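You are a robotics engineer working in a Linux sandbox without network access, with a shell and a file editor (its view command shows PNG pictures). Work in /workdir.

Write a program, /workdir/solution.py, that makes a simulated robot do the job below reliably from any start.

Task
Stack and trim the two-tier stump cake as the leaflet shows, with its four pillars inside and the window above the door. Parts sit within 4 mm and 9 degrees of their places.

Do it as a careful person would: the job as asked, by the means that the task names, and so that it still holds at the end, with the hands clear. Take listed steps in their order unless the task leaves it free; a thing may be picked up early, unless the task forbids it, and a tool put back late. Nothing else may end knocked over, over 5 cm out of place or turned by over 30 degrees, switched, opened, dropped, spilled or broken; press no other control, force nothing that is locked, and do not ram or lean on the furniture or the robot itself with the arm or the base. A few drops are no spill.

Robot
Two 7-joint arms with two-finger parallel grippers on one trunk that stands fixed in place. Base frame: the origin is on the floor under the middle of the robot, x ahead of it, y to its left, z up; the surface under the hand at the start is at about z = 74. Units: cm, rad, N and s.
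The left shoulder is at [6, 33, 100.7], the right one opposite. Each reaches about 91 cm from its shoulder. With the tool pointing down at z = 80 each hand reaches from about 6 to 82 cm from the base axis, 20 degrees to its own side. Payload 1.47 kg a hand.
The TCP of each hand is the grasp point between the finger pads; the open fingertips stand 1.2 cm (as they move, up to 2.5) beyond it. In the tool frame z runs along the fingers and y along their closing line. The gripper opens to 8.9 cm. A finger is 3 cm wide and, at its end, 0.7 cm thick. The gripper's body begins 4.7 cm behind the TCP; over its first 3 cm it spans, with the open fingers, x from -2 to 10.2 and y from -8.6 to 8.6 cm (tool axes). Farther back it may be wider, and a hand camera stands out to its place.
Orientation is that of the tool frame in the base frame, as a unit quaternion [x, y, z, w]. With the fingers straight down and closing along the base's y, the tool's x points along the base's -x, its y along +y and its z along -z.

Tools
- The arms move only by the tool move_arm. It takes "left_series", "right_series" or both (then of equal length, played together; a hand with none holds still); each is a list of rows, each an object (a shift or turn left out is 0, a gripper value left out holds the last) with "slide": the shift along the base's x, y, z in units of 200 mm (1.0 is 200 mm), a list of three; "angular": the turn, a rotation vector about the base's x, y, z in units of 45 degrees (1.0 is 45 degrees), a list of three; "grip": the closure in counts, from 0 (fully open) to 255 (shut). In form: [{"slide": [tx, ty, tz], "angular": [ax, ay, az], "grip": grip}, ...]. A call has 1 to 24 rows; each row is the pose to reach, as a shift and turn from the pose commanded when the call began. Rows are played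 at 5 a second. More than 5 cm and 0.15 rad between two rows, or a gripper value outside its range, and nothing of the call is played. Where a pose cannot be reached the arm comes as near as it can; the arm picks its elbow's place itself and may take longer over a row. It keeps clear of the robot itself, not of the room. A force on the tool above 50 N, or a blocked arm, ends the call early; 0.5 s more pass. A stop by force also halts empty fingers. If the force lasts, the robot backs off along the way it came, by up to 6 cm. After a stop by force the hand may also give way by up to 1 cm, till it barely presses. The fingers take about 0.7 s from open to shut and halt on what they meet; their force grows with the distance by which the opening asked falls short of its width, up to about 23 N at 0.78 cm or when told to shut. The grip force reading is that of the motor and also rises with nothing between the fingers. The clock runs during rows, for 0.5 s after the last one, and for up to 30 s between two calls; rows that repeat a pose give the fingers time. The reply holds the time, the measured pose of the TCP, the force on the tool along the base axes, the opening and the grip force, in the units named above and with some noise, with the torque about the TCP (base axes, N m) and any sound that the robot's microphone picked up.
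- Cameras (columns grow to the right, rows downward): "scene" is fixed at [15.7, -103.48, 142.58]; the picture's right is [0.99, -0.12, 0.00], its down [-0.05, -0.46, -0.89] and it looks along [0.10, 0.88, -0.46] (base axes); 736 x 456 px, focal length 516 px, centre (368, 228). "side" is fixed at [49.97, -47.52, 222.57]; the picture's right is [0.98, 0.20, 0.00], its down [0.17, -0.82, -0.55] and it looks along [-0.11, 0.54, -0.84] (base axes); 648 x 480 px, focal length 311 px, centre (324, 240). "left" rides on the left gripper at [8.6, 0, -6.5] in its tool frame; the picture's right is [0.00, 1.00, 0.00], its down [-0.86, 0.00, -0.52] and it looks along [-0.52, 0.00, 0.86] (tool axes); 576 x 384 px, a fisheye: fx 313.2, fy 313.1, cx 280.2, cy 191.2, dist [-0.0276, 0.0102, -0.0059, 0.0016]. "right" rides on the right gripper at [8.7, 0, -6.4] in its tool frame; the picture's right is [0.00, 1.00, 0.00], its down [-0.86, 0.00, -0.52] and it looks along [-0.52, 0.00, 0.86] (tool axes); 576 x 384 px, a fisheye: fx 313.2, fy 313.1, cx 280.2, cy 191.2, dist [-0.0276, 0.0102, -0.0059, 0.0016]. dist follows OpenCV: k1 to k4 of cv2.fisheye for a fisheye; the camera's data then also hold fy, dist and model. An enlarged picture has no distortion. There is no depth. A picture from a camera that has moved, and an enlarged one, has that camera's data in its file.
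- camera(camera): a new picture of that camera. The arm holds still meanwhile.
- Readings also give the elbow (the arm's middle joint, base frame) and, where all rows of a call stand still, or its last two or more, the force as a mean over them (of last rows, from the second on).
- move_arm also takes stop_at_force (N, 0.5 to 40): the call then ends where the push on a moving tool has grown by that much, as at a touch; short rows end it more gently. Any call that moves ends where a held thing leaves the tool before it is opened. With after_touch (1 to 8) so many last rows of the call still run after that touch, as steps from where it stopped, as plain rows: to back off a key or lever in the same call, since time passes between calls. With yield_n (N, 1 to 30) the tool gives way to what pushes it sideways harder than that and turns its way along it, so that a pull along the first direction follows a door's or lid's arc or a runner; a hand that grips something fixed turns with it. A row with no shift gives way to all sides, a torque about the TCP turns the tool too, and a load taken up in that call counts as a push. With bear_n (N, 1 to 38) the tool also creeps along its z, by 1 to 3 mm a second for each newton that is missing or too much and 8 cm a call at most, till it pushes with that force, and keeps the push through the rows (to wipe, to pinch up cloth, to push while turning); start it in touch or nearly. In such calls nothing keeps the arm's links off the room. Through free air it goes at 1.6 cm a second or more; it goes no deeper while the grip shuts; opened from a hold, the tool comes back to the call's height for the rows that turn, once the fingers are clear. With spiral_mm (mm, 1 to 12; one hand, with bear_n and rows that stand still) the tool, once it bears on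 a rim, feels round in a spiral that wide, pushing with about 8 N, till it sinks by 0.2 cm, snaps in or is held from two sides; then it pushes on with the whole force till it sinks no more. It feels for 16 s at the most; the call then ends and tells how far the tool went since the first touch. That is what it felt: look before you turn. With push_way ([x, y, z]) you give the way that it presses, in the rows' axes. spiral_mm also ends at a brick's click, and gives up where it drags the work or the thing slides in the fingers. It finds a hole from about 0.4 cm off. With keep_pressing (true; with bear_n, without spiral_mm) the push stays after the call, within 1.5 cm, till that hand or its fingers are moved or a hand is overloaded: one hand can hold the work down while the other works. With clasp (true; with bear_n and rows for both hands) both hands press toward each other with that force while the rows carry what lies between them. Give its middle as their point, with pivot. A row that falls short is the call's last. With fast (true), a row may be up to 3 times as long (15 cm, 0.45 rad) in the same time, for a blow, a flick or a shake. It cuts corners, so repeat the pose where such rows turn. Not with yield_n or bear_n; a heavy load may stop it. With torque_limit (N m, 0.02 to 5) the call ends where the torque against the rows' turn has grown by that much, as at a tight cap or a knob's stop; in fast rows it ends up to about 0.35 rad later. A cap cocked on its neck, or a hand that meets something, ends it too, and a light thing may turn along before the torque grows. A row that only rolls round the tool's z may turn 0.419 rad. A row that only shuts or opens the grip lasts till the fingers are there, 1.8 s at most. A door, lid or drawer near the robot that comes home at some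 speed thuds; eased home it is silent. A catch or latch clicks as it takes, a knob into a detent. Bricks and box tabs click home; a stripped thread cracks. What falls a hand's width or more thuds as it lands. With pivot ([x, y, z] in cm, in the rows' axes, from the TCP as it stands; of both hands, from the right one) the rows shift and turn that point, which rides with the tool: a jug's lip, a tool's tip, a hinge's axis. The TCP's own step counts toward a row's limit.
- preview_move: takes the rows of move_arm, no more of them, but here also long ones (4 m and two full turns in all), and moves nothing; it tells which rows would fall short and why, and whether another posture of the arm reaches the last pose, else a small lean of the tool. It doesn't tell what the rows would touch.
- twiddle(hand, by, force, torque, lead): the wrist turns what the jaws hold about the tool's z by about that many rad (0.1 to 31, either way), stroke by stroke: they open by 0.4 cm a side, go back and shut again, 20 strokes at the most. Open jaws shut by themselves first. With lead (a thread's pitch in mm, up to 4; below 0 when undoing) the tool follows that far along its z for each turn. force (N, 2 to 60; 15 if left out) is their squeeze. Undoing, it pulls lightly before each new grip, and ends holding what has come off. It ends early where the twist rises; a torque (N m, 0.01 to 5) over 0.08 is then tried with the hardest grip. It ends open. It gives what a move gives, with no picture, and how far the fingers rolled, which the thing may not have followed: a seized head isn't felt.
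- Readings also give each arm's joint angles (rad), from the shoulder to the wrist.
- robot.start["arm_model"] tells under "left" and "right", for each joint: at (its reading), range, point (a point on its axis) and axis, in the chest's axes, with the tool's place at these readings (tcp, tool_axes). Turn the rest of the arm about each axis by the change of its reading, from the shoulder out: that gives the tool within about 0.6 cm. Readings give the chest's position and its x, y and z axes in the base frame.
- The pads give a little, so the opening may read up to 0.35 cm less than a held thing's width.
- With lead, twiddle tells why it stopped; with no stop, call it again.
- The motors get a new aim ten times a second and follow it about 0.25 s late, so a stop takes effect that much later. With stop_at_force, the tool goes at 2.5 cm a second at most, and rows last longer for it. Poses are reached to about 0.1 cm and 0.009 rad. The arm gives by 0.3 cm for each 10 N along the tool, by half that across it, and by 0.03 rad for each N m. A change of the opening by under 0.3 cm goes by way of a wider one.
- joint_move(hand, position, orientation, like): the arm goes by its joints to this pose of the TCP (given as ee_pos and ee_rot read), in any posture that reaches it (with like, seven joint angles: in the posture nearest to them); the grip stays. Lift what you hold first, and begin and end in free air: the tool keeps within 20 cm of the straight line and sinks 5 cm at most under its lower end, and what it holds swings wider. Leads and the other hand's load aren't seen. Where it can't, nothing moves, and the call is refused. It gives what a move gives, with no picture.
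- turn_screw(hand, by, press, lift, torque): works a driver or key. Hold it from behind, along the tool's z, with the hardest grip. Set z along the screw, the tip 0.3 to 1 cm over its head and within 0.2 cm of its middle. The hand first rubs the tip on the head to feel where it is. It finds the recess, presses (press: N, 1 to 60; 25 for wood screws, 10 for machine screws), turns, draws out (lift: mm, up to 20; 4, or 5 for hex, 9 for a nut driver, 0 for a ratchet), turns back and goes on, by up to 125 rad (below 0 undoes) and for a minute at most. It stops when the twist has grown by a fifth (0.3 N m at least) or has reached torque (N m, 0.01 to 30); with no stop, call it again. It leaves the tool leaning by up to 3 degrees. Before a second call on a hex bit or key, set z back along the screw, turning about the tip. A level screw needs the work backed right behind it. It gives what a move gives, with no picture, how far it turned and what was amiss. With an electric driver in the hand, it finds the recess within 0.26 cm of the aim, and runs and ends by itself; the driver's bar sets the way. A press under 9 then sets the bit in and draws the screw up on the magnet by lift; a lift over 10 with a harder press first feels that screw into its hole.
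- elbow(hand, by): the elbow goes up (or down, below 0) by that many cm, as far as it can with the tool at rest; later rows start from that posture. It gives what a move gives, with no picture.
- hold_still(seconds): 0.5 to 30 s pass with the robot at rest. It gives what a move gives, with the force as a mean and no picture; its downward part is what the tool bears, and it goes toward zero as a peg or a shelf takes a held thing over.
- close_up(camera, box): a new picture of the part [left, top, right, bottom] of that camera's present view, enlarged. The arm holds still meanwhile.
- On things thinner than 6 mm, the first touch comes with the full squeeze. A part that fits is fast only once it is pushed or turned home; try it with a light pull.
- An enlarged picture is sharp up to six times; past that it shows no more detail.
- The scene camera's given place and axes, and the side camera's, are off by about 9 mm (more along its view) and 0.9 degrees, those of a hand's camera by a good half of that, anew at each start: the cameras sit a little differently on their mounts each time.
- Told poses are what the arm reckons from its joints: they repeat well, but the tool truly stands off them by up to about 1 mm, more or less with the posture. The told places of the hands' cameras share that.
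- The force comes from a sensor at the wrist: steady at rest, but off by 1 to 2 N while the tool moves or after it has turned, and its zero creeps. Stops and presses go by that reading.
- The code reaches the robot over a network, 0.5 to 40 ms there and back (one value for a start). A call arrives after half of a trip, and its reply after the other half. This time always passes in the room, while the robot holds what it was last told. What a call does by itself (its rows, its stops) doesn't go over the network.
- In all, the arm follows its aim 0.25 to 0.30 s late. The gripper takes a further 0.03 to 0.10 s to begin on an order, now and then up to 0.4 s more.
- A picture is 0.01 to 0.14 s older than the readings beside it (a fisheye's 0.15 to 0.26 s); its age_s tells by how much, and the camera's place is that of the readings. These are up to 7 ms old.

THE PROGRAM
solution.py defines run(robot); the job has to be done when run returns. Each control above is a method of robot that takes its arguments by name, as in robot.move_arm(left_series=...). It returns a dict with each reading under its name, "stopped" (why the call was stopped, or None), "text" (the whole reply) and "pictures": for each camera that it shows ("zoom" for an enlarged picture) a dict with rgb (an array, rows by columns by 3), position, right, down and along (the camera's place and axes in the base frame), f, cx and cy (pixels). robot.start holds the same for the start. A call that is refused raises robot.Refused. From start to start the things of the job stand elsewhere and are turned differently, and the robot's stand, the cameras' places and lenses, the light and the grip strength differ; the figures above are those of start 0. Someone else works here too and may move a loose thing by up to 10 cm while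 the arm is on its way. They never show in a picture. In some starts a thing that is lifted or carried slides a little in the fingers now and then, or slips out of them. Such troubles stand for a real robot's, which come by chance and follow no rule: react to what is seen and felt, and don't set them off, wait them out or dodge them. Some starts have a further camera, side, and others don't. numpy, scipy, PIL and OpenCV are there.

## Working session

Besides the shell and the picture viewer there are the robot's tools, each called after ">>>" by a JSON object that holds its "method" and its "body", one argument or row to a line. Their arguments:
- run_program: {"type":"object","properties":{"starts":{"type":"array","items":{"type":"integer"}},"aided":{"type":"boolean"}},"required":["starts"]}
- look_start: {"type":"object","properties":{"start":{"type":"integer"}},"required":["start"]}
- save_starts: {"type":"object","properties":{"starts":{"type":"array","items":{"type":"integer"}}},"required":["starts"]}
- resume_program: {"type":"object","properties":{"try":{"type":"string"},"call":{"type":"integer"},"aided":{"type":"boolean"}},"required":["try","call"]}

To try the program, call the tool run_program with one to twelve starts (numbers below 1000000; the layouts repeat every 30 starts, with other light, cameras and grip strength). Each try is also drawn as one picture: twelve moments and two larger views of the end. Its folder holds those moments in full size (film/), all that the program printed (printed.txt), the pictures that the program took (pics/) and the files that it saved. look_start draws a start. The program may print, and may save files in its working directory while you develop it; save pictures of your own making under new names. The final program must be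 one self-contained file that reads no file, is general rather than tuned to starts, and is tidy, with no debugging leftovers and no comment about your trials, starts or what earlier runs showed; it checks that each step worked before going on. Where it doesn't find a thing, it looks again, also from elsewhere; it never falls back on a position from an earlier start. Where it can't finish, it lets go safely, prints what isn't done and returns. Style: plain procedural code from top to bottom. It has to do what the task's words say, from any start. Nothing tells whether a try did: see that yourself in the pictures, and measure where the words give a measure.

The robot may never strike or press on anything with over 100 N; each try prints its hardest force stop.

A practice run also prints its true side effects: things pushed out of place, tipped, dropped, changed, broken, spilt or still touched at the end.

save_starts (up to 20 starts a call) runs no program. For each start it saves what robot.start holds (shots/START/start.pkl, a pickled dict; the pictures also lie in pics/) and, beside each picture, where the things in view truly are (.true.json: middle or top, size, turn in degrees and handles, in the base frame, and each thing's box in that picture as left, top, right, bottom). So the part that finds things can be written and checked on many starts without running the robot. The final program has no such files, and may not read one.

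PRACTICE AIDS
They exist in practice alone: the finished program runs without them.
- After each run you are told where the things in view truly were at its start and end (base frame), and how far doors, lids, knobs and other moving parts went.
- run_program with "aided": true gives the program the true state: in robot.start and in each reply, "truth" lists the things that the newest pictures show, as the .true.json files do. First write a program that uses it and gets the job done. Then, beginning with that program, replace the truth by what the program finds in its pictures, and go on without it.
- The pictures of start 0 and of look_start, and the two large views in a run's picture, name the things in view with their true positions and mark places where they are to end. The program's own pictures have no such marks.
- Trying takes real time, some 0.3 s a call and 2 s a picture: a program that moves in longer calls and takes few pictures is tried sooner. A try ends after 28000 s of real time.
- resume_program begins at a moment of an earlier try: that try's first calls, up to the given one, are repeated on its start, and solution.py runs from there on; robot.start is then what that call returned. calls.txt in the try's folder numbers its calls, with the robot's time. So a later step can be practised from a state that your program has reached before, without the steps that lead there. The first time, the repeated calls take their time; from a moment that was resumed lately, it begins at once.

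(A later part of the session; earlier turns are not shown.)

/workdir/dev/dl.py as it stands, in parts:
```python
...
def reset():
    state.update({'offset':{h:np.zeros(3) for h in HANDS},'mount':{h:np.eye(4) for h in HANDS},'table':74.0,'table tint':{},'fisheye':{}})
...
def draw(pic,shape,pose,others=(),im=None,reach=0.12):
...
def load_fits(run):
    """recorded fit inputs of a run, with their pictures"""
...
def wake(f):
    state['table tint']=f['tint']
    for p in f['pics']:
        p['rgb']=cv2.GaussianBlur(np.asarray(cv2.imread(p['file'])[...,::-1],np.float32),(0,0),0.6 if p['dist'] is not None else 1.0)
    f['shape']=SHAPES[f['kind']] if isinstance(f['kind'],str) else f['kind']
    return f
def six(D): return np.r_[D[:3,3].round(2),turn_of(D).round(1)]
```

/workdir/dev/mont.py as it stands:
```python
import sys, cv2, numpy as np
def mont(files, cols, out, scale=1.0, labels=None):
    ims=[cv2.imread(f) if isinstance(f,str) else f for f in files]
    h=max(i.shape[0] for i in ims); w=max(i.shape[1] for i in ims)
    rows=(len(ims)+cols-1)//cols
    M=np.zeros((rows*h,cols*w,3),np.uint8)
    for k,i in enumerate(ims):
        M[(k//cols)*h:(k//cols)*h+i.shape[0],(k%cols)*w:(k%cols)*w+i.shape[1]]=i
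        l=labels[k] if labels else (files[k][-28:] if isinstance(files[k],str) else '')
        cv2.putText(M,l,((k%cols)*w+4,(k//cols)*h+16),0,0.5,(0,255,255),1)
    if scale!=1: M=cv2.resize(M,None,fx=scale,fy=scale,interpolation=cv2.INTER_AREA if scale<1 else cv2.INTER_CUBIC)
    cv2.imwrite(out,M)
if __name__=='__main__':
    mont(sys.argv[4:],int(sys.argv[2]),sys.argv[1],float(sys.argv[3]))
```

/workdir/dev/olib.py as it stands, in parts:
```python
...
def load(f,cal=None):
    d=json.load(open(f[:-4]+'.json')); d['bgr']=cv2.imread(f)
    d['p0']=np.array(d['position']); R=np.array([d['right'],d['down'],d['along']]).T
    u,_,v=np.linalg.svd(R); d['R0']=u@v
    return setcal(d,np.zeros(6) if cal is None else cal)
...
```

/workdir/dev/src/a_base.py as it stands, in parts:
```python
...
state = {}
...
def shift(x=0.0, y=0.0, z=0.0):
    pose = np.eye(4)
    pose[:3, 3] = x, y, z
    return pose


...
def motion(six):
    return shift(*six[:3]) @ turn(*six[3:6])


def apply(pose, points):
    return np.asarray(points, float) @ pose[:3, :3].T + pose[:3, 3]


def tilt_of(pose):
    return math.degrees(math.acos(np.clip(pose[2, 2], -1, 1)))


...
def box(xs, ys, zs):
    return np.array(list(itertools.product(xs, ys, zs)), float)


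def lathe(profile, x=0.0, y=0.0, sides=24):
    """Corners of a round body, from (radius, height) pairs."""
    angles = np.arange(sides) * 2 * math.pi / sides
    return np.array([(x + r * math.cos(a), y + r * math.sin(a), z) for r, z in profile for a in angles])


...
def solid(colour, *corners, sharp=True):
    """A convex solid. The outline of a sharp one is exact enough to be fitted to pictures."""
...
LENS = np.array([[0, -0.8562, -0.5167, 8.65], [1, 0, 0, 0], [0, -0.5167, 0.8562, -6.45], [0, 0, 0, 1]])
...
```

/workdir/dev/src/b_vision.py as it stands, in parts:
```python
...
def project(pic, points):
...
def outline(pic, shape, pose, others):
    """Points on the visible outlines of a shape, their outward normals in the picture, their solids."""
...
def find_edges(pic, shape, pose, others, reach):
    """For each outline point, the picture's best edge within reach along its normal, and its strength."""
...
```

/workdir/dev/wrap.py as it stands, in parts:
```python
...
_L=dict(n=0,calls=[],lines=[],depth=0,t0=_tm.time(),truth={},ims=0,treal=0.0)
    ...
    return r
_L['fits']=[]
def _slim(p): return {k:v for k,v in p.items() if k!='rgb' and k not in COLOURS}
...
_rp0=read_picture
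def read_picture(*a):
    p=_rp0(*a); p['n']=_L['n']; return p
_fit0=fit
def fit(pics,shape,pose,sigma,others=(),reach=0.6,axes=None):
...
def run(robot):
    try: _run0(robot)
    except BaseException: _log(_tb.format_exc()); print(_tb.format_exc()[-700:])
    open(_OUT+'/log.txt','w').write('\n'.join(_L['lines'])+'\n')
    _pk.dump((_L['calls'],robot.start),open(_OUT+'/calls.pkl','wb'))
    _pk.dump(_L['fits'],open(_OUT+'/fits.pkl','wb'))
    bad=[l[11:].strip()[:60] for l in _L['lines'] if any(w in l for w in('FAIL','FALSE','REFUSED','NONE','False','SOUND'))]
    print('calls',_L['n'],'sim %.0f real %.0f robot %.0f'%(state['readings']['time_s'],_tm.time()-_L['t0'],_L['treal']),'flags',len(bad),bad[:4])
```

```bash
cd /workdir/dev; cat > t7.py <<'E'
from dl import *
reset(); F={f['n']:f for f in load_fits('008')}
ims=[]
for n in (91,165,103,176,112,267):
    f=wake(F[n]); p=f['pics'][0]
    c=project(p,apply(f['out'],(0,0,9.15))); 
    im=cv2.imread(p['file']); 
    M=np.array([[3,0,230-3*c[0]],[0,3,230-3*c[1]]]); im=cv2.warpAffine(im,M,(460,460),flags=cv2.INTER_CUBIC)
    im=(255*(im/im.max())**0.7).astype(np.uint8)
    for r,col in((0.62,(0,255,0)),(0.9,(0,0,255))):
        for u in project(p,apply(f['out'],lathe([(r,9.15)]))): cv2.circle(im,tuple(np.round((u-c)*3+230).astype(int)),1,col,-1)
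    ims.append(im)
cv2.imwrite('../pics/m1.png',np.vstack([np.hstack(ims[:3]),np.hstack(ims[3:])]))
E
OMP_NUM_THREADS=1 python3 t7.py; grep -h -A12 -i pillar ../shots/1/pics/000_left.true.json | head -40
```

```text
{"time_s": 0.0, "things": [{"name": "large stump tier", "centre": [46.5, -5.0, 79.1], "size": [26.0, 26.0, 10.2], "yaw": -92.0, "tilt": 0, "foot_top_z": [74.0, 84.2], "box": [62, 79, 218, 254]}, {"name": "cake pillar", "centre": [59.3, 31.3, 79.1], "size": [1.8, 1.8, 9.2], "yaw": -88.0, "tilt": 0, "foot_top_z": [74.5, 83.6], "box": [352, 234, 373, 272]}, {"name": "cake pillar", "centre": [59.5, 26.1, 79.1], "size": [1.8, 1.8, 9.2], "yaw": -88.0, "tilt": 0, "foot_top_z": [74.5, 83.6], "box": [322, 235, 341, 274]}, {"name": "cake pillar", "centre": [59.6, 20.9, 79.1], "size": [1.8, 1.8, 9.2], "yaw": -88.0, "tilt": 0, "foot_top_z": [74.5, 83.6], "box": [291, 237, 305, 274]}, {"name": "cake pillar", "centre": [59.7, 15.7, 79.1], "size": [1.8, 1.8, 9.2], "yaw": -88.0, "tilt": 0, "foot_top_z": [74.5, 83.6], "box": [258, 237, 272, 274]}, {"name": "small stump tier", "centre": [50.9, -36.1, 80.6], "size": [12.0, 12.0, 7.3], "yaw": -88.0, "tilt": 0, "foot_top_z": [77.0, 84.3], "box": [-16, 172, 37, 238]}, {"name": "beeswax candle", "centre": [53.9, 26.3, 78.2], "size": [0.9, 0.9, 7.5], "yaw": -88.0, "tilt": 0, "foot_top_z": [74.5, 82.0], "box": [330, 210, 341, 237]}, {"name": "beeswax candle", "centre": [54.0, 22.3, 78.2], "size": [0.9, 0.9, 7.5], "yaw": -88.0, "tilt": 0, "foot_top_z": [74.5, 82.0], "box": [304, 211, 314, 238]}, {"name": "beeswax candle", "centre": [54.1, 18.3, 78.2], "size": [0.9, 0.9, 7.5], "yaw": -88.0, "tilt": 0, "foot_top_z": [74.5, 82.0], "box": [279, 211, 286, 238]}, {"name": "marzipan toadstool", "centre": [30.6, 14.4, 75.0], "size": [3.2, 3.0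, 6.1], "yaw": -157.0, "tilt": 73, "foot_top_z": [72.7, 77.4], "box": [232, 42, 274, 68]}, {"name": "marzipan toadstool", "centre": [45.9, 37.7, 75.0], "size": [3.2, 3.0, 6.1], "yaw": 122.0, "tilt": 73, "foot_top_z": [72.7, 77.4], "box": [396, 146, 420, 182]}, {"name": "marzipan shelf fungus", "centre": [35.5, -32.6, 75.5], "size": [4.8, 5.9, 1.5], "yaw": 176.0, "tilt": 0, "foot_top_z": [74.8, 76.3], "box": [-1, 106, 24, 137]}, {"name": "marzipan shelf fungus", "centre": [27.9, -41.0, 74.7], "size": [4.8, 5.9, 1.5], "yaw": -78.0, "tilt": 0, "foot_top_z": [74.0, 75.5], "box": [-30, 71, -5, 110]}, {"name": "marzipan shelf fungus", "centre": [38.4, -51.8, 74.7], "size": [4.8, 5.9, 1.5], "yaw": -147.0, "tilt": 0, "foot_top_z": [74.0, 75.5], "box": [-36, 128, -20, 153]}, {"name": "marzipan fairy door", "centre": [40.7, 29.1, 76.6], "size": [4.0, 5.6, 5.2], "yaw": -159.0, "tilt": 0, "foot_top_z": [74.0, 79.2], "box": [339, 109, 377, 148]}, {"name": "marble door board", "centre": [38.2, 20.0, 74.4], "size": [10.0, 10.0, 0.8], "yaw": -90.0, "tilt": 0, "foot_top_z": [74.0, 74.8], "box": [257, 76, 332, 144]}]}
```

View /workdir/pics/m1.png

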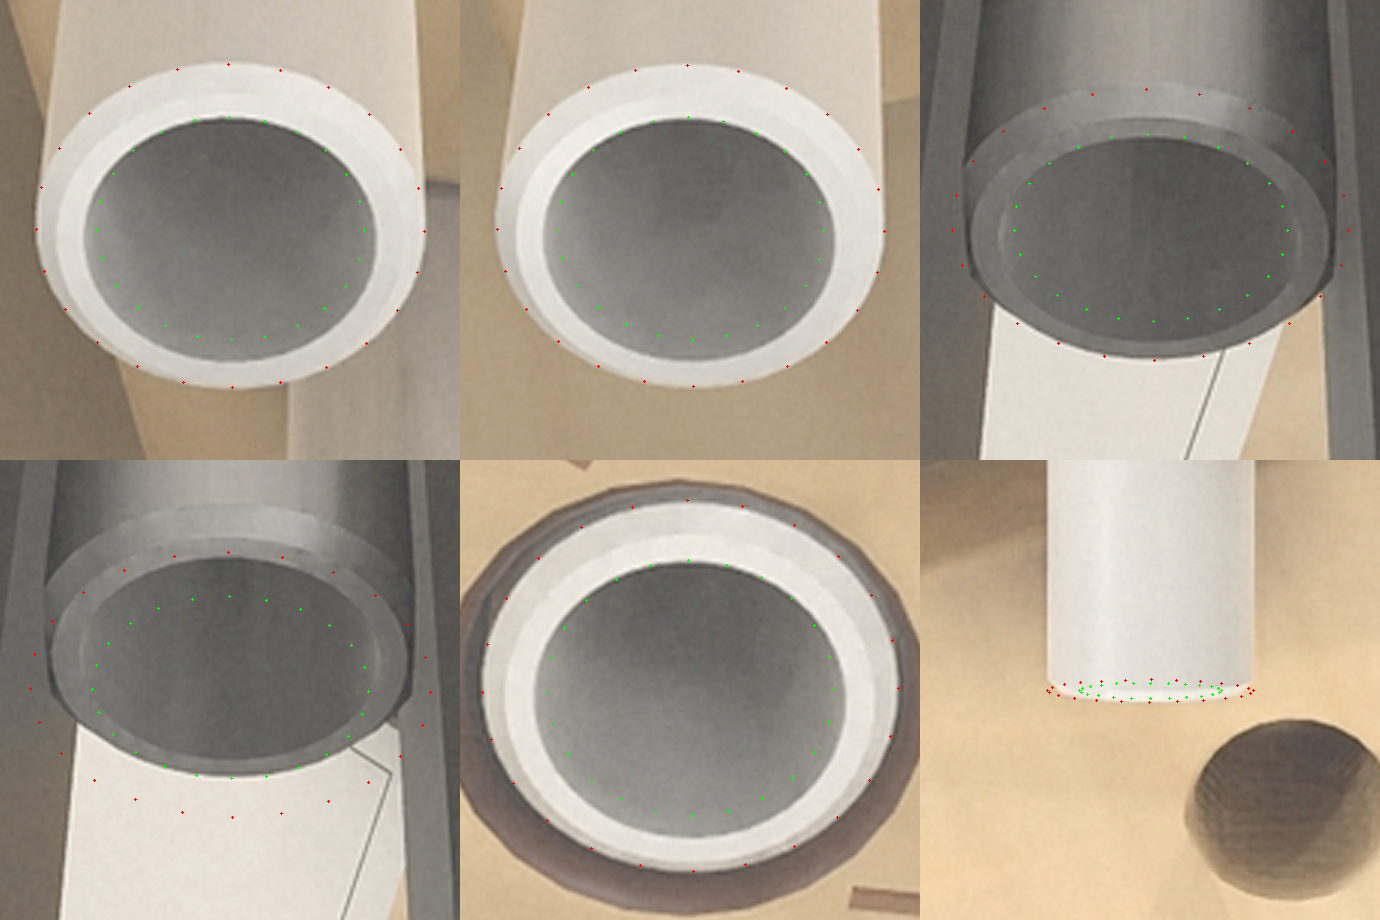

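```bash
cd /workdir/dev; python3 - <<'E'
import pickle
calls,start=pickle.load(open('../runs/008_start1/calls.pkl','rb'))
for n,name in ((370,'door'),(379,'door'),(387,'door'),(418,'door'),(176,'pillar'),(343,'small'),(340,'small'),(358,'small')):
    r=calls[n-1][2]; print(n,r['left_ee_pos'],r['left_ee_rot'],r['right_ee_pos'])
    t=r.get('truth'); t=t['things'] if isinstance(t,dict) else t
    for x in t or []:
        if name in x['name']: print('   ',{k:v for k,v in x.items() if k not in('box','size')})
E
```

```text
Traceback (most recent call last):
  File "<stdin>", line 4, in <module>
KeyError: 'left_ee_pos'
```

```bash
cd /workdir/dev; python3 - <<'E'
import pickle
calls,start=pickle.load(open('../runs/008_start1/calls.pkl','rb'))
for n,name in ((370,'door'),(379,'door'),(387,'door'),(418,'door'),(176,'pillar'),(343,'small'),(340,'small'),(358,'small')):
    r=calls[n-1][2]; q=calls[n-2][2]; print(n,q.get('left_ee_pos'),q.get('left_ee_rot'),q.get('right_ee_pos'),q.get('right_ee_rot'))
    t=r.get('truth'); t=t['things'] if isinstance(t,dict) else t
    for x in t or []:
        if name in x['name']: print('   ',{k:v for k,v in x.items() if k not in('box','size')})
print(calls[386][2]['text'][:600]); print(calls[179][2]['text'][:1500])
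E
```

```text
370 [39.09, 33.03, 84.21] [0.562, 0.815, -0.077, 0.118] [33.07, -50.0, 112.01] [1.0, 0.0, -0.004, 0.003]
    {'name': 'marzipan fairy door', 'centre': [40.7, 29.1, 76.6], 'yaw': -159.0, 'tilt': 0, 'foot_top_z': [74.0, 79.2]}
    {'name': 'marble door board', 'centre': [38.2, 20.0, 74.4], 'yaw': -90.0, 'tilt': 0, 'foot_top_z': [74.0, 74.8]}
379 [44.5, -4.51, 97.72] [0.0, 0.999, -0.002, 0.043] [33.07, -50.0, 112.01] [1.0, 0.0, -0.004, 0.003]
    {'name': 'marzipan fairy door', 'centre': [46.7, -4.5, 96.4], 'yaw': -90.0, 'tilt': 10, 'foot_top_z': [93.3, 99.4]}
387 [39.66, 31.32, 81.59] [0.563, 0.816, -0.07, 0.112] [33.07, -50.0, 112.01] [1.0, 0.0, -0.004, 0.003]
    {'name': 'marzipan fairy door', 'centre': [40.6, 29.1, 80.6], 'yaw': -159.0, 'tilt': 0, 'foot_top_z': [78.0, 83.3]}
    {'name': 'marble door board', 'centre': [38.2, 20.0, 74.4], 'yaw': -90.0, 'tilt': 0, 'foot_top_z': [74.0, 74.8]}
418 [39.81, 31.48, 81.58] [0.557, 0.82, -0.072, 0.107] [33.07, -50.0, 112.01] [1.0, 0.0, -0.004, 0.003]
    {'name': 'marzipan fairy door', 'centre': [40.7, 29.4, 80.6], 'yaw': -158.0, 'tilt': 0, 'foot_top_z': [78.0, 83.3]}
    {'name': 'marble door board', 'centre': [38.2, 20.0, 74.4], 'yaw': -90.0, 'tilt': 0, 'foot_top_z': [74.0, 74.8]}
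176 [46.24, -7.0, 95.85] [-0.367, 0.93, -0.003, 0.002] [33.0, -49.96, 112.04] [1.0, -0.002, -0.003, 0.0]
    {'name': 'cake pillar', 'centre': [46.2, -7.1, 90.4], 'yaw': -124.0, 'tilt': 0, 'foot_top_z': [85.8, 95.0]}
    {'name': 'cake pillar', 'centre': [50.6, -3.1, 79.8], 'yaw': -116.0, 'tilt': 0, 'foot_top_z': [75.2, 84.3]}
    {'name': 'cake pillar', 'centre': [50.6, -7.3, 79.8], 'yaw': -132.0, 'tilt': 0, 'foot_top_z': [75.2, 84.3]}
    {'name': 'cake pillar', 'centre': [46.5, -3.0, 79.8], 'yaw': -129.0, 'tilt': 0, 'foot_top_z': [75.2, 84.3]}
343 [32.85, 49.81, 111.91] [1.0, 0.001, -0.001, -0.001] [49.86, -2.9, 91.28] [0.874, 0.486, -0.005, -0.002]
    {'name': 'small stump tier', 'centre': [48.4, -5.1, 89.4], 'yaw': -92.0, 'tilt': 0, 'foot_top_z': [85.8, 93.1]}
340 [32.85, 49.81, 111.91] [1.0, 0.001, -0.001, -0.001] [46.28, -4.19, 112.16] [0.866, 0.499, -0.041, 0.022]
    {'name': 'small stump tier', 'centre': [44.9, -6.6, 110.6], 'yaw': -90.0, 'tilt': 5, 'foot_top_z': [106.2, 114.9]}
358 [32.84, 49.82, 111.91] [1.0, 0.001, -0.001, -0.001] [50.61, -2.02, 97.15] [0.895, 0.444, 0.047, -0.017]
    {'name': 'small stump tier', 'centre': [48.5, -5.1, 87.0], 'yaw': -90.0, 'tilt': 0, 'foot_top_z': [83.3, 90.7]}
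2.43 times; it has an f, cx and cy of its own
time_s: 291.0
left_ee_pos: [46.72, -6.58, 94.09]
left_ee_rot: [-0.35, 0.935, -0.02, -0.046]
left_wrist_force: [-0.1, 0.0, 0.5]
left_ft_torque: [0.04, 0.0, 0.0]
left_opening: 1.76
left_grip_force: 24.1
left_joint angles: [0.675, 0.354, 0.068, 1.66, 0.084, 1.136, -1.721]
left_elbow: [17.5, 23.3, 126.41]
right_ee_pos: [33.01, -49.95, 112.04]
right_ee_rot: [1.0, -0.002, -0.003, 0.0]
right_wrist_force: [2.8, 1.2, 2.0]
right_ft_torque: [-0.18, 0.45, 0.05]
right_opening: 8.87
right_grip_force: 0.0
right_joint angles: [-0.576, -0.513, 0.012, 2.079, 0.003, 1.581, -0.562]
right_elbow: [-2.19, -27.59, 128.8]
left joints allow a turn about the tool's z of: [1.396, -5.236]
chest position: [0.0, -0.02, 100.69]
chest axes: [[1.0, 0.0, 0.0], [0.0, 1.0, 0.0], [0.0, 0.0, 1.0]]
stopped in row 5 (left hand): the force on the tool changed by as much as was asked; the commanded pose now lies on the row's line, as far along as the tool got
```

```bash
cd /workdir/dev; cat > t7.py <<'E'
from dl import *
reset(); F={f['n']:f for f in load_fits('008')}
ims=[]
def wire(p,shape,pose,others):
    im=cv2.imread(p['file']); im=(255*(im/im.max())**0.6).astype(np.uint8)
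    pts,_,_,_=outline(p,shape,pose,others)
    for u in project(p,apply(pose,pts)): cv2.circle(im,tuple(np.round(u*4).astype(int)),4,(0,255,0),-1,cv2.LINE_AA,2)
    for P,s in p['fingers']:
        cv2.polylines(im,[cv2.convexHull(np.round(project(p,apply(P,s['corners']))).astype(np.int32))],True,(255,128,0),1)
    return im
for n in (387,343,370,176):
    f=wake(F[n]); ims.append(wire(f['pics'][0],f['shape'],f['pose'],f['others']))
cv2.imwrite('../pics/m1.png',np.vstack([np.hstack(ims[:2]),np.hstack(ims[2:])]))
E
OMP_NUM_THREADS=1 python3 t7.py
```

```text
(no output)
```

View /workdir/pics/m1.png

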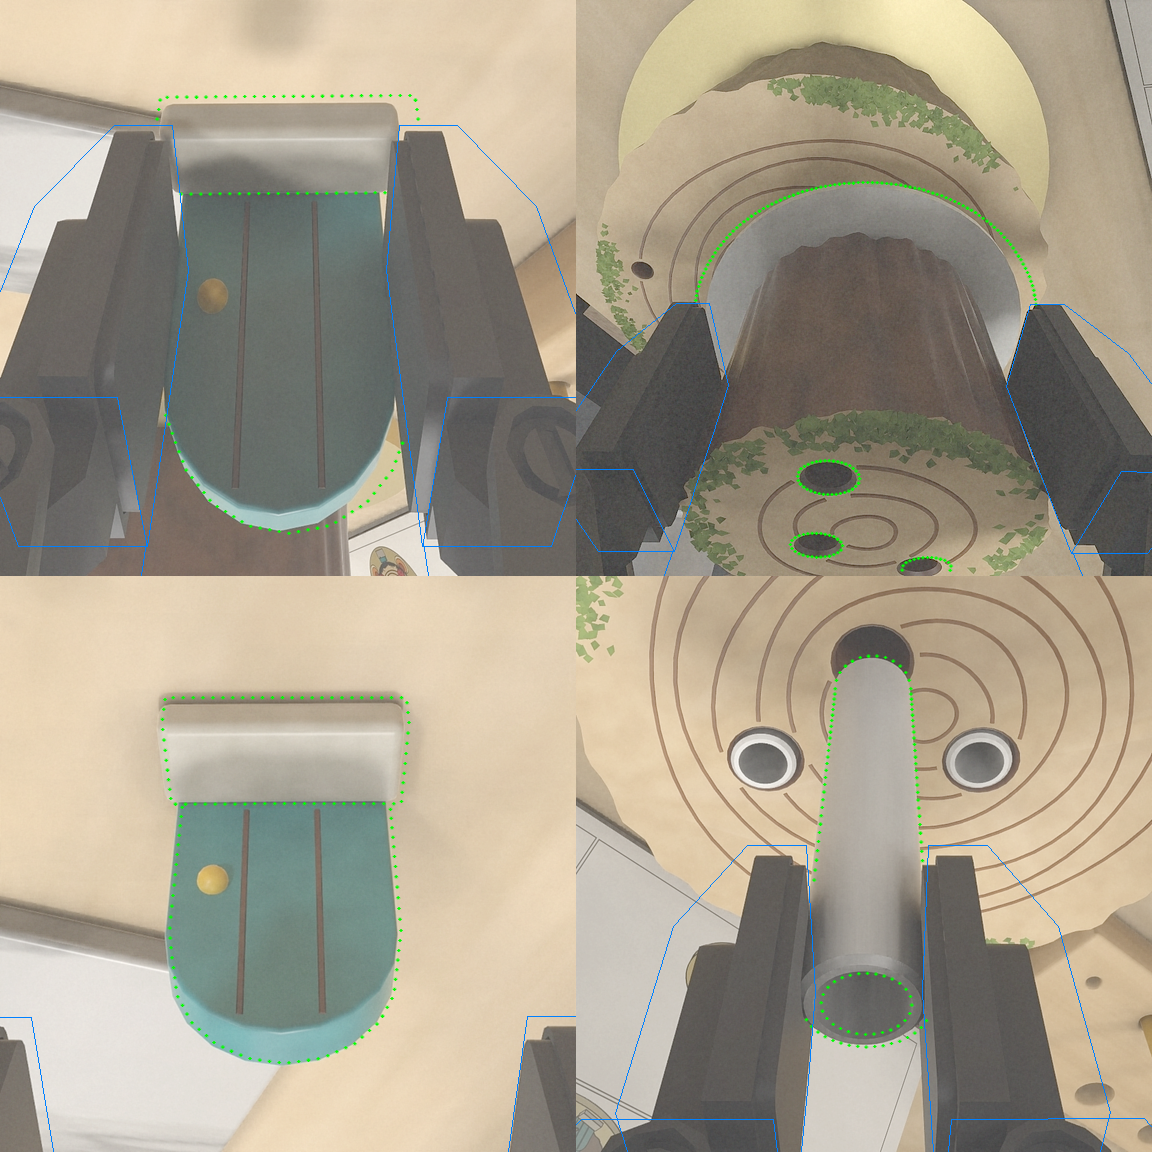

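```bash
cd /workdir/dev; cat t2.py; python3 - <<'E'
s=open('wrap.py').read()
s=s.replace("p=_rp0(*a); p['n']=_L['n']; return p","p=_rp0(*a); p['n']=_L['n']; _L['pics'].append(p); return p")
s=s.replace("_L['fits']=[]","_L['fits']=[]; _L['pics']=[]")
s=s.replace("""    _pk.dump(_L['fits'],open(_OUT+'/fits.pkl','wb'))
""","""    _pk.dump(_L['fits'],open(_OUT+'/fits.pkl','wb'))
    _pk.dump(dict(pics=[_slim(p) for p in _L['pics']],tint=state['table tint'],mount=state['mount'],offset=state['offset'],table=state['table']),open(_OUT+'/pics.pkl','wb'))
""")
s=s.replace("p=_rp0(*a); p['n']=_L['n']; _L['pics'].append(p); return p","p=_rp0(*a); p['n']=_L['n']; _L['pics'].append(_slim(p)); return p")
open('wrap.py','w').write(s)
s=open('dl.py').read()
s+='''
def load_pics(run):
    """all pictures of a run by call number (rgb loaded by pic(n))"""
    run=glob.glob('/workdir/runs/%s*'%run)[0]
    calls,start=pickle.load(open(run+'/calls.pkl','rb'))
    files=dict(zip([k+1 for k,c in enumerate(calls) if c[0] in('camera','close_up') and not isinstance(c[2],tuple)],sorted((f for f in glob.glob(run+'/pics/*.png') if '/000_' not in f),key=lambda f:int(os.path.basename(f).split('_')[0]))))
    d=pickle.load(open(run+('/pics.pkl' if os.path.exists(run+'/pics.pkl') else '/replay/pics.pkl'),'rb'))
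    state.update({'table tint':d['tint'],'mount':d['mount'],'offset':d['offset'],'table':d['table']})
    P={p['n']:p for p in d['pics'] if p['n']}
    def pic(n):
        p=P[n]; p['file']=files[n]
        if 'rgb' not in p: p['rgb']=cv2.GaussianBlur(np.asarray(cv2.imread(p['file'])[...,::-1],np.float32),(0,0),0.6 if p['dist'] is not None else 1.0)
        t=calls[n-1][2].get('truth'); p['truth']=t['things'] if isinstance(t,dict) else t
        return p
    return pic,sorted(P),calls
def wire(p,shape,pose,others=(),gamma=0.7):
    im=cv2.imread(p['file']); im=(255*(im/im.max())**gamma).astype(np.uint8)
    return draw(p,shape,pose,others,im)
'''
open('dl.py','w').write(s)
E
OMP_NUM_THREADS=1 python3 replay.py ../runs/008_start1 old/src008 | tail -1 | cut -c1-50
```

```text
from t1 import *
import sys
def rbox(xs,ys,zs,b):
    out=[]
    for k in range(3):
        L=[(xs[0]+b,xs[1]-b),(ys[0]+b,ys[1]-b),(zs[0]+b,zs[1]-b)]; L[k]=(xs,ys,zs)[k]; out.append(box(*L))
    return np.vstack(out)
def tab(p): return [('plain',np.vstack([box((-p['tw'],p['tw']),(0,p['t1']),(-p['th'],p['th'])),box((-p['tw2'],p['tw2']),(p['t2'],),(-p['th2'],p['th2']))]))]
TP=dict(tw=.78,t1=2.25,th=.22,tw2=.48,t2=2.7,th2=.22)
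def door(p):
    pan=[]
    for y,i in((0,p['b']),(-p['b'],0),(-p['d']+p['b'],0),(-p['d'],p['b'])):
        w=p['w']-i; pan+=[(w*math.cos(a),y,p['az']+w*math.sin(a)) for a in np.linspace(0,math.pi,11)]+[(s*w,y,p['z0']+i) for s in(-1,1)]
    return [('teal',np.array(pan)),('plain',rbox((-p['sw'],p['sw']),(p['sy'],p['sy1']),(p['z0'],p['sz']),p['sb']))]+tab(p)
def sh(a,b,cy,z,ycut=0,n=20):
    cut=math.asin(np.clip((ycut-cy)/b,-1,1)); return np.array([(a*math.cos(t),cy+b*math.sin(t),z) for t in np.linspace(math.pi-cut,2*math.pi+cut,n)])
def fungus(p):
    return [('orange',np.vstack([sh(p['oa'],p['ob'],p['oy'],z) for z in(p['z1'],p['z2'])])),('rust',np.vstack([sh(p['ra'],p['rb'],p['ry'],z) for z in(p['z2'],p['z3'])])),
      ('plain',np.vstack([sh(p['a']-i,p['b']-i,p['cy'],z,-i) for z,i in((p['z0'],p['bb']),(p['z0']+p['bb'],0),(p['z1']-p['bv'],0),(p['z1'],p['bv']))]))]+tab(p)
def toad(p):
    return [('red',lathe([(p['c0'],p['cz']),(p['c1'],p['cz']+.25),(p['c2'],p['cz']+.7),(p['c3'],p['cz']+1.2),(p['c4'],p['cz']+1.6),(.1,p['top'])])),
     ('white',lathe([(p['s0'],0),(p['s1'],.5),(p['s2'],p['cz'])],sides=16)),('plain',lathe([(p['p0'],p['pz']),(p['p1'],p['pz1']),(p['p1'],0)],sides=12))]
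defs={'door':(door,dict(TP,b=.1,d=1.05,w=1.8,az=.7,z0=-2.7,sw=2.,sy=-2.9,sy1=-1.05,sz=-2.,sb=.1)),
'fungus':(fungus,dict(TP,oa=1.9,ob=1.55,oy=-.85,z1=.6,z2=.75,z3=.9,ra=1.05,rb=.83,ry=-.5,a=2.38,b=1.92,cy=-1.15,z0=-.6,bb=.1,bv=.1)),
'toadstool':(toad,dict(c0=1.35,cz=2.25,c1=1.6,c2=1.58,c3=1.35,c4=.8,top=4.1,s0=.8,s1=.86,s2=.63,p0=.1,pz=-2.,p1=.28,pz1=-1.6))}
def sd(flat,u):
    ring=cv2.convexHull(flat.astype(np.float32),returnPoints=False)[:,0]; a=flat[ring]; s=np.roll(a,-1,0)-a
    n=s[:,::-1]*(1,-1)/(norm(s,axis=1)[:,None]+1e-9); return (u@n.T-(a*n).sum(1)).max(1)
ims=[]
for k in sys.argv[1:]:
    r,h,ns,T=sets[k]; mk,p0=defs[k]; keys=list(p0); d0=np.array([p0[a] for a in keys]); n=len(keys)
    pics=[load_png(f'../runs/{r}_start1/pics/{m:03d}_zoom.png',h) for m in ns]
    T,q=fit(pics,SHAPES[k],T,(1,1,1,20,20,20),reach=1.0)
    x=np.r_[d0,np.zeros(6+3*len(pics))]
    pose=lambda x,i: shift(*x[n+6+3*i:n+9+3*i])@T@motion(x[n:n+6])
    for reach in(.25,.18,.14,.12,.1):
        shape=[solid(c,v) for c,v in mk(dict(zip(keys,x)))]; obs=[]
        for i,p in enumerate(pics):
            e=find_edges(p,shape,pose(x,i),[],reach); own=outline(p,shape,pose(x,i),[]); obs.append((e,own[2],own[3]))
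        def res(x):
            S=mk(dict(zip(keys,x))); out=[(x[:n]-d0)/.3*.02,x[n+6:]/.05*.02]
            for i,(e,own,sc) in enumerate(obs):
                for j,(c,v) in enumerate(S):
                    m=own==j
                    if m.any(): out.append(sd(project(pics[i],apply(pose(x,i),v)),e['found'][m])/sc*np.sqrt(e['worth'][m]))
            return np.concatenate(out)
        s=least_squares(res,x,x_scale=np.r_[[.01]*(n+3),.3,.3,.3,[.01]*(3*len(pics))],bounds=(np.r_[np.where([a in("b","sb","bb","bv") and d<1 for a,d in p0.items()],0.001,d0-.4),[-9]*3,[-99]*3,[-1]*(3*len(pics))],np.r_[d0+.4,[9]*3,[99]*3,[1]*(3*len(pics))]),loss='cauchy',f_scale=reach*.15,diff_step=None,max_nfev=25); x=s.x
    print(k,'mad',np.median(abs(s.fun)).round(4),{a:round(float(v),2) for a,v in zip(keys,x)}); print((T@motion(x[n:n+6]))[:3,3],tilt_of(T@motion(x[n:n+6])),x[n+6:].reshape(-1,3).round(2).tolist())
    shape=[solid(c,v) for c,v in mk(dict(zip(keys,x)))]
    for i,p in enumerate(pics):
        P=pose(x,i); P1,q=fit([p],shape,P,(1,1,1,20,20,20),reach=.2); D=inv(P)@P1; print('   single',D[:3,3],turn_of(D),round(q,2))
    ims+=[draw(p,shape,pose(x,i)) for i,p in enumerate(pics)]
mont(ims,6,'../pics/m1.png',0.5)
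calls 608 sim 945 real 80 robot 1 flags 46 ['take 
```

```bash
cd /workdir/dev; cat > refine.py <<'E'
from dl import *
def rbox(xs,ys,zs,b):
    out=[]
    for k in range(3):
        L=[(xs[0]+b,xs[1]-b),(ys[0]+b,ys[1]-b),(zs[0]+b,zs[1]-b)]; L[k]=(xs,ys,zs)[k]; out.append(box(*L))
    return np.vstack(out)
def sd(flat,u):
    ring=cv2.convexHull(flat.astype(np.float32),returnPoints=False)[:,0]; a=flat[ring]; s=np.roll(a,-1,0)-a
    n=s[:,::-1]*(1,-1)/(norm(s,axis=1)[:,None]+1e-9); return (u@n.T-(a*n).sum(1)).max(1)
def refine(mk,p0,groups,free=None,sig=(1,1,1,20,20,20),positive=(),per=0.04):
    """groups: list of (pose, [(pic, M, others)]): the part is at M@pose in pic"""
    keys=[k for k in p0 if free is None or k in free]; d0=np.array([p0[a] for a in keys],float); n=len(keys)
    views=[(g,v) for g,(T,vs) in enumerate(groups) for v in vs]; m=n+6*len(groups)
    x=np.r_[d0,np.zeros(6*len(groups)+3*len(views))]
    par=lambda x: dict(p0,**dict(zip(keys,x)))
    def pose(x,i):
        g,(p,M,o)=views[i]; return shift(*x[m+3*i:m+3*i+3])@M@groups[g][0]@motion(x[n+6*g:n+6*g+6])
    for reach in(.3,.2,.14,.12,.1):
        shape=[solid(c,v,sharp=c!='soft') for c,v in mk(par(x))]; obs=[]
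        for i,(g,(p,M,o)) in enumerate(views):
            e=find_edges(p,shape,pose(x,i),list(o),reach); own=outline(p,shape,pose(x,i),list(o)); obs.append((e,own[2],own[3]))
        def res(x):
            S=mk(par(x)); out=[(x[:n]-d0)/.3*.02,x[m:]/per*.02*3,(x[n:m].reshape(-1,6)/sig).ravel()*.06]
            for i,(e,own,sc) in enumerate(obs):
                P=pose(x,i)
                for j,(c,v) in enumerate(S):
                    k=own==j
                    if k.any(): out.append(sd(project(views[i][1][0],apply(P,v)),e['found'][k])/sc*np.sqrt(e['worth'][k]))
            return np.concatenate(out)
        s=least_squares(res,x,x_scale=np.r_[[.01]*n,[.01,.01,.01,.3,.3,.3]*len(groups),[.01]*(3*len(views))],bounds=(np.r_[np.where([a in positive for a in keys],0.001,d0-.4),[-99]*(len(x)-n)],np.r_[d0+.4,[99]*(len(x)-n)]),loss='cauchy',f_scale=reach*.2,max_nfev=12); x=s.x
    print('mad',np.median(abs(s.fun)).round(4),{a:round(float(v),2) for a,v in zip(keys,x)})
    shape=[solid(c,v,sharp=c!='soft') for c,v in mk(par(x))]; ims=[]
    for i,(g,(p,M,o)) in enumerate(views):
        P=pose(x,i); P1,q=fit([p],shape,P,(.3,.3,.3,8,8,8),o,reach=.2); print('  ',g,p['n'],'tilt %.1f'%tilt_of(P),P[:3,3].round(2),x[m+3*i:m+3*i+3].round(2),'single',six(inv(P)@P1),round(q,2))
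        ims.append(wire(p,shape,P,o))
    return ims
E
cat > t8.py <<'E'
from refine import *
reset(); pic,ns,calls=load_pics('008'); F={f['n']:f for f in load_fits('008')}
def tab(p): return [('plain',np.vstack([box((-p['tw'],p['tw']),(0,p['t1']),(-p['th'],p['th'])),box((-p['tw2'],p['tw2']),(p['t2'],),(-p['th2'],p['th2']))]))]
TP=dict(tw=.79,t1=2.3,th=.23,tw2=.5,t2=2.81,th2=.23)
def door(p):
    pan=[]
    for y,i in((0,p['b']),(-p['b'],0),(-p['d']+p['b'],0),(-p['d'],p['b'])):
        w=p['w']-i; pan+=[(w*math.cos(a),y,p['az']+w*math.sin(a)) for a in np.linspace(0,math.pi,11)]+[(s*w,y,p['z0']+i) for s in(-1,1)]
    return [('teal',np.array(pan)),('plain',rbox((-p['sw'],p['sw']),(p['sy'],p['sy1']),(p['z0'],p['sz']),p['sb']))]+tab(p)
p0=dict(TP,b=.03,d=.93,w=1.79,az=.71,z0=-2.7,sw=2.,sy=-2.79,sy1=-.95,sz=-2.07,sb=.12)
groups=[]
for t,h in((370,387),(401,418),(463,480),(585,602)):
    ins=[n for n in ns if n<t][-2:]; T=F[t]['out']
    M=pic(h)['tool']@inv(pic(h)['tool']) 
    held=F[h]['pose']; ax=F[h]['axes']
    D=shift(*(-ax[:3,1]*(inv(ax)@held)[1,3]))   # centred
    groups.append((T,[(pic(n),np.eye(4),[]) for n in ins+[t]]+[(pic(h),D@held@inv(T),[])]))
    print(t,(inv(ax)@held)[:3,3])
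ims=refine(door,p0,groups,positive=('b','sb'),sig=(1,1,1,.5,.5,20))
mont(ims[:8],4,'../pics/m1.png',0.62)
E
time OMP_NUM_THREADS=1 python3 t8.py
```

```text
370 [-1.916  0.038 -0.256]
401 [-1.932  0.026 -0.231]
463 [-1.946  0.001 -0.203]
585 [-1.914  0.012 -0.11 ]
mad 0.0041 {'tw': 0.77, 't1': 2.31, 'th': 0.06, 'tw2': 0.46, 't2': 2.76, 'th2': 0.09, 'b': 0.06, 'd': 1.01, 'w': 1.78, 'az': 0.5, 'z0': -2.91, 'sw': 1.96, 'sy': -2.74, 'sy1': -1.06, 'sz': -2.26, 'sb': 0.04}
   0 363 tilt 0.1 [40.75 29.31 76.98] [ 0.02  0.07 -0.01] single [ 0.   -0.   -0.01  0.2  -0.1   0.  ] 0.91
   0 366 tilt 0.1 [40.79 29.24 76.99] [ 0.06  0.   -0.  ] single [-0.01 -0.   -0.02 -0.3  -0.3  -0.1 ] 0.99
   0 370 tilt 0.1 [40.73 29.24 76.99] [-0.    0.    0.01] single [-0.   -0.05  0.04  0.7   0.1   0.1 ] 0.99
   0 387 tilt 0.2 [40.66 29.19 81.03] [-0.03 -0.    0.  ] single [-0.02  0.01 -0.    0.4   2.8   3.6 ] 0.89
   1 394 tilt 0.2 [40.82 29.54 77.01] [0.01 0.02 0.  ] single [ 0.    0.01 -0.01 -0.1   0.3  -0.1 ] 0.95
   1 397 tilt 0.2 [40.88 29.52 77.01] [ 0.08 -0.    0.  ] single [-0.    0.01  0.01  0.2  -0.2   0.  ] 0.95
   1 401 tilt 0.2 [40.8  29.46 77.01] [-0.   -0.06  0.  ] single [-0.   -0.02  0.02  0.4  -0.1   0.2 ] 1.0
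   1 418 tilt 0.4 [40.82 29.5  81.05] [-0.01 -0.   -0.01] single [ 0.02  0.02 -0.01  0.2   0.1  -0.1 ] 0.85
   2 456 tilt 0.2 [40.86 29.79 77.  ] [0. 0. 0.] single [ 0.01  0.01 -0.02 -0.1   0.4  -0.  ] 0.96
   2 459 tilt 0.2 [40.9  29.79 76.99] [ 0.05  0.   -0.  ] single [ 0.   -0.   -0.01  0.1  -0.4   0.  ] 0.96
   2 463 tilt 0.2 [40.85 29.68 76.99] [-0.01 -0.11 -0.01] single [-0.   0.  -0.   0.1  0.1  0.3] 1.0
   2 480 tilt 0.3 [40.87 29.63 81.04] [ 0.   -0.15  0.02] single [ 0.   -0.01  0.01  0.2  -0.4  -0.7 ] 0.85
   3 578 tilt 0.2 [41.02 30.46 77.  ] [-0.02 -0.    0.  ] single [ 0.01  0.01 -0.02 -0.1   0.3   0.  ] 0.96
   3 581 tilt 0.2 [41.05 30.48 76.99] [ 0.01  0.01 -0.  ] single [-0.  -0.  -0.   0.1 -0.3 -0. ] 0.96
   3 585 tilt 0.2 [41.   30.35 76.97] [-0.04 -0.12 -0.02] single [-0.   0.  -0.   0.1  0.1  0.1] 0.98
   3 602 tilt 0.2 [41.06 30.33 80.97] [ 0.01 -0.14  0.01] single [-0.01 -0.01  0.01  0.5  -0.4  -0.8 ] 0.88
real	0m15.498s
user	0m15.110s
sys	0m0.288s
```

View /workdir/pics/m1.png

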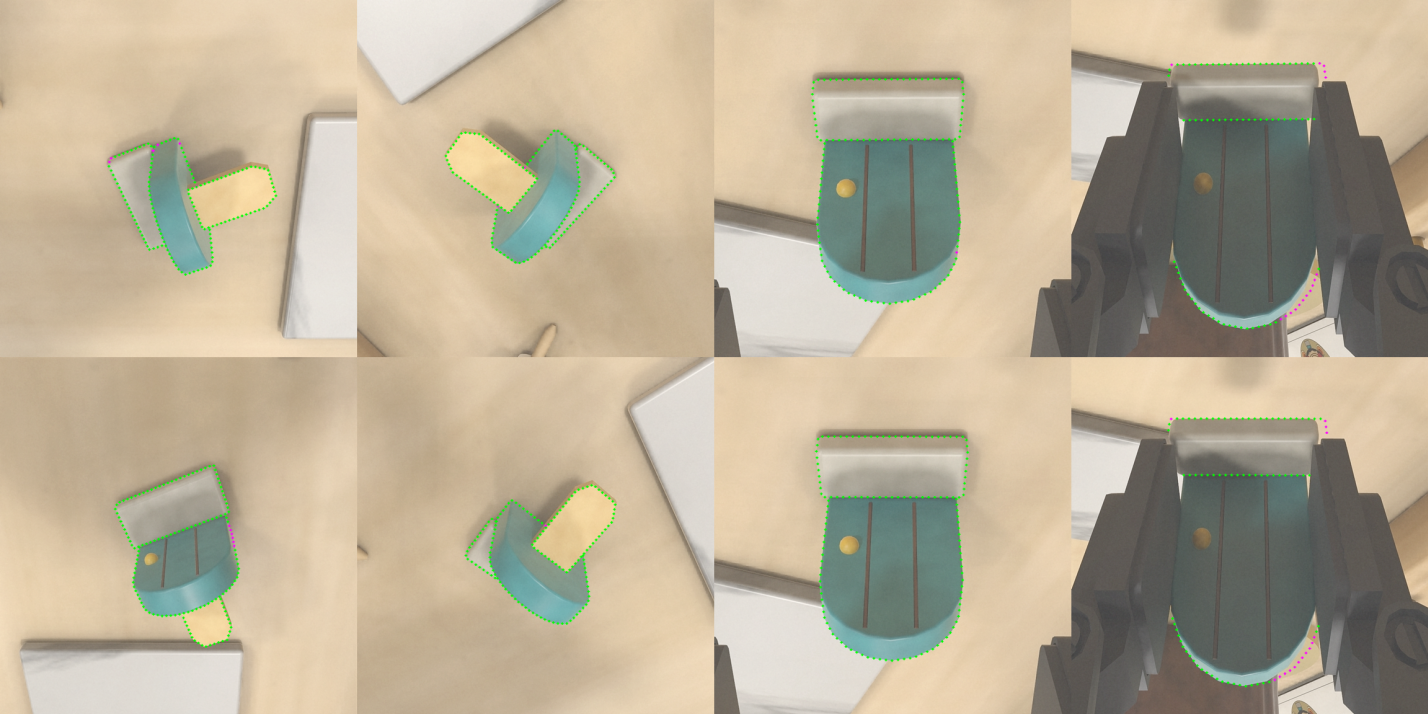

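```bash
cd /workdir/dev; cat > t7.py <<'E'
from dl import *
reset(); pic,ns,calls=load_pics('008')
for n in (4,7,103,343,370,387):
    p=pic(n); print(n,p['hand'],six(inv(p['tool']@LENS)@p['told']),p['f'],p['centre'],p['rgb'].shape,calls[n-1][1])
print(open(pic(387)['file'][:-3]+'json').read())
print(six(state['mount']['left']),six(state['mount']['right']))
E
OMP_NUM_THREADS=1 python3 t7.py
```

```text
4 right [ 0.09  0.04  0.   -0.1   0.1  -0.  ] [1066.4 1066.4] [284.2 554.6] (576, 576, 3) {'camera': 'right', 'box': [205, 45, 357, 197]}
7 right [-0.06 -0.04  0.02  0.1  -0.    0.  ] [658.8 658.8] [286.6 424. ] (576, 576, 3) {'camera': 'right', 'box': [165, 24, 396, 255]}
103 left [ 0.03  0.01  0.02 -0.1   0.    0.1 ] [776.6 776.6] [303.3 151.5] (576, 576, 3) {'camera': 'left', 'box': [173, 135, 377, 339]}
343 right [-0.08 -0.09 -0.09  0.1   0.   -0.1 ] [399.7 399.7] [277.6 235.3] (576, 576, 3) {'camera': 'right', 'box': [116, 47, 453, 384]}
370 left [ 0.03 -0.03  0.    0.1  -0.    0.1 ] [1084.3 1084.3] [291.9 257.7] (576, 576, 3) {'camera': 'left', 'box': [200, 120, 358, 278]}
387 left [-0.02 -0.03 -0.03  0.1  -0.    0.1 ] [761.5 761.5] [291.2   4.8] (576, 576, 3) {'camera': 'left', 'box': [182, 189, 376, 384]}
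{"position": [36.01, 40.71, 85.55], "right": [0.9346, 0.3555, 0.0121], "down": [0.238, -0.6504, 0.7214], "along": [0.2643, -0.6713, -0.6924], "f": 761.5, "cx": 291.7, "cy": 5.3, "age_s": 0.24}
[ 0.15 -0.14  0.19  0.4  -0.2   0.1 ] [-0.33  0.4   0.43  0.3  -0.1  -0.1 ]
```

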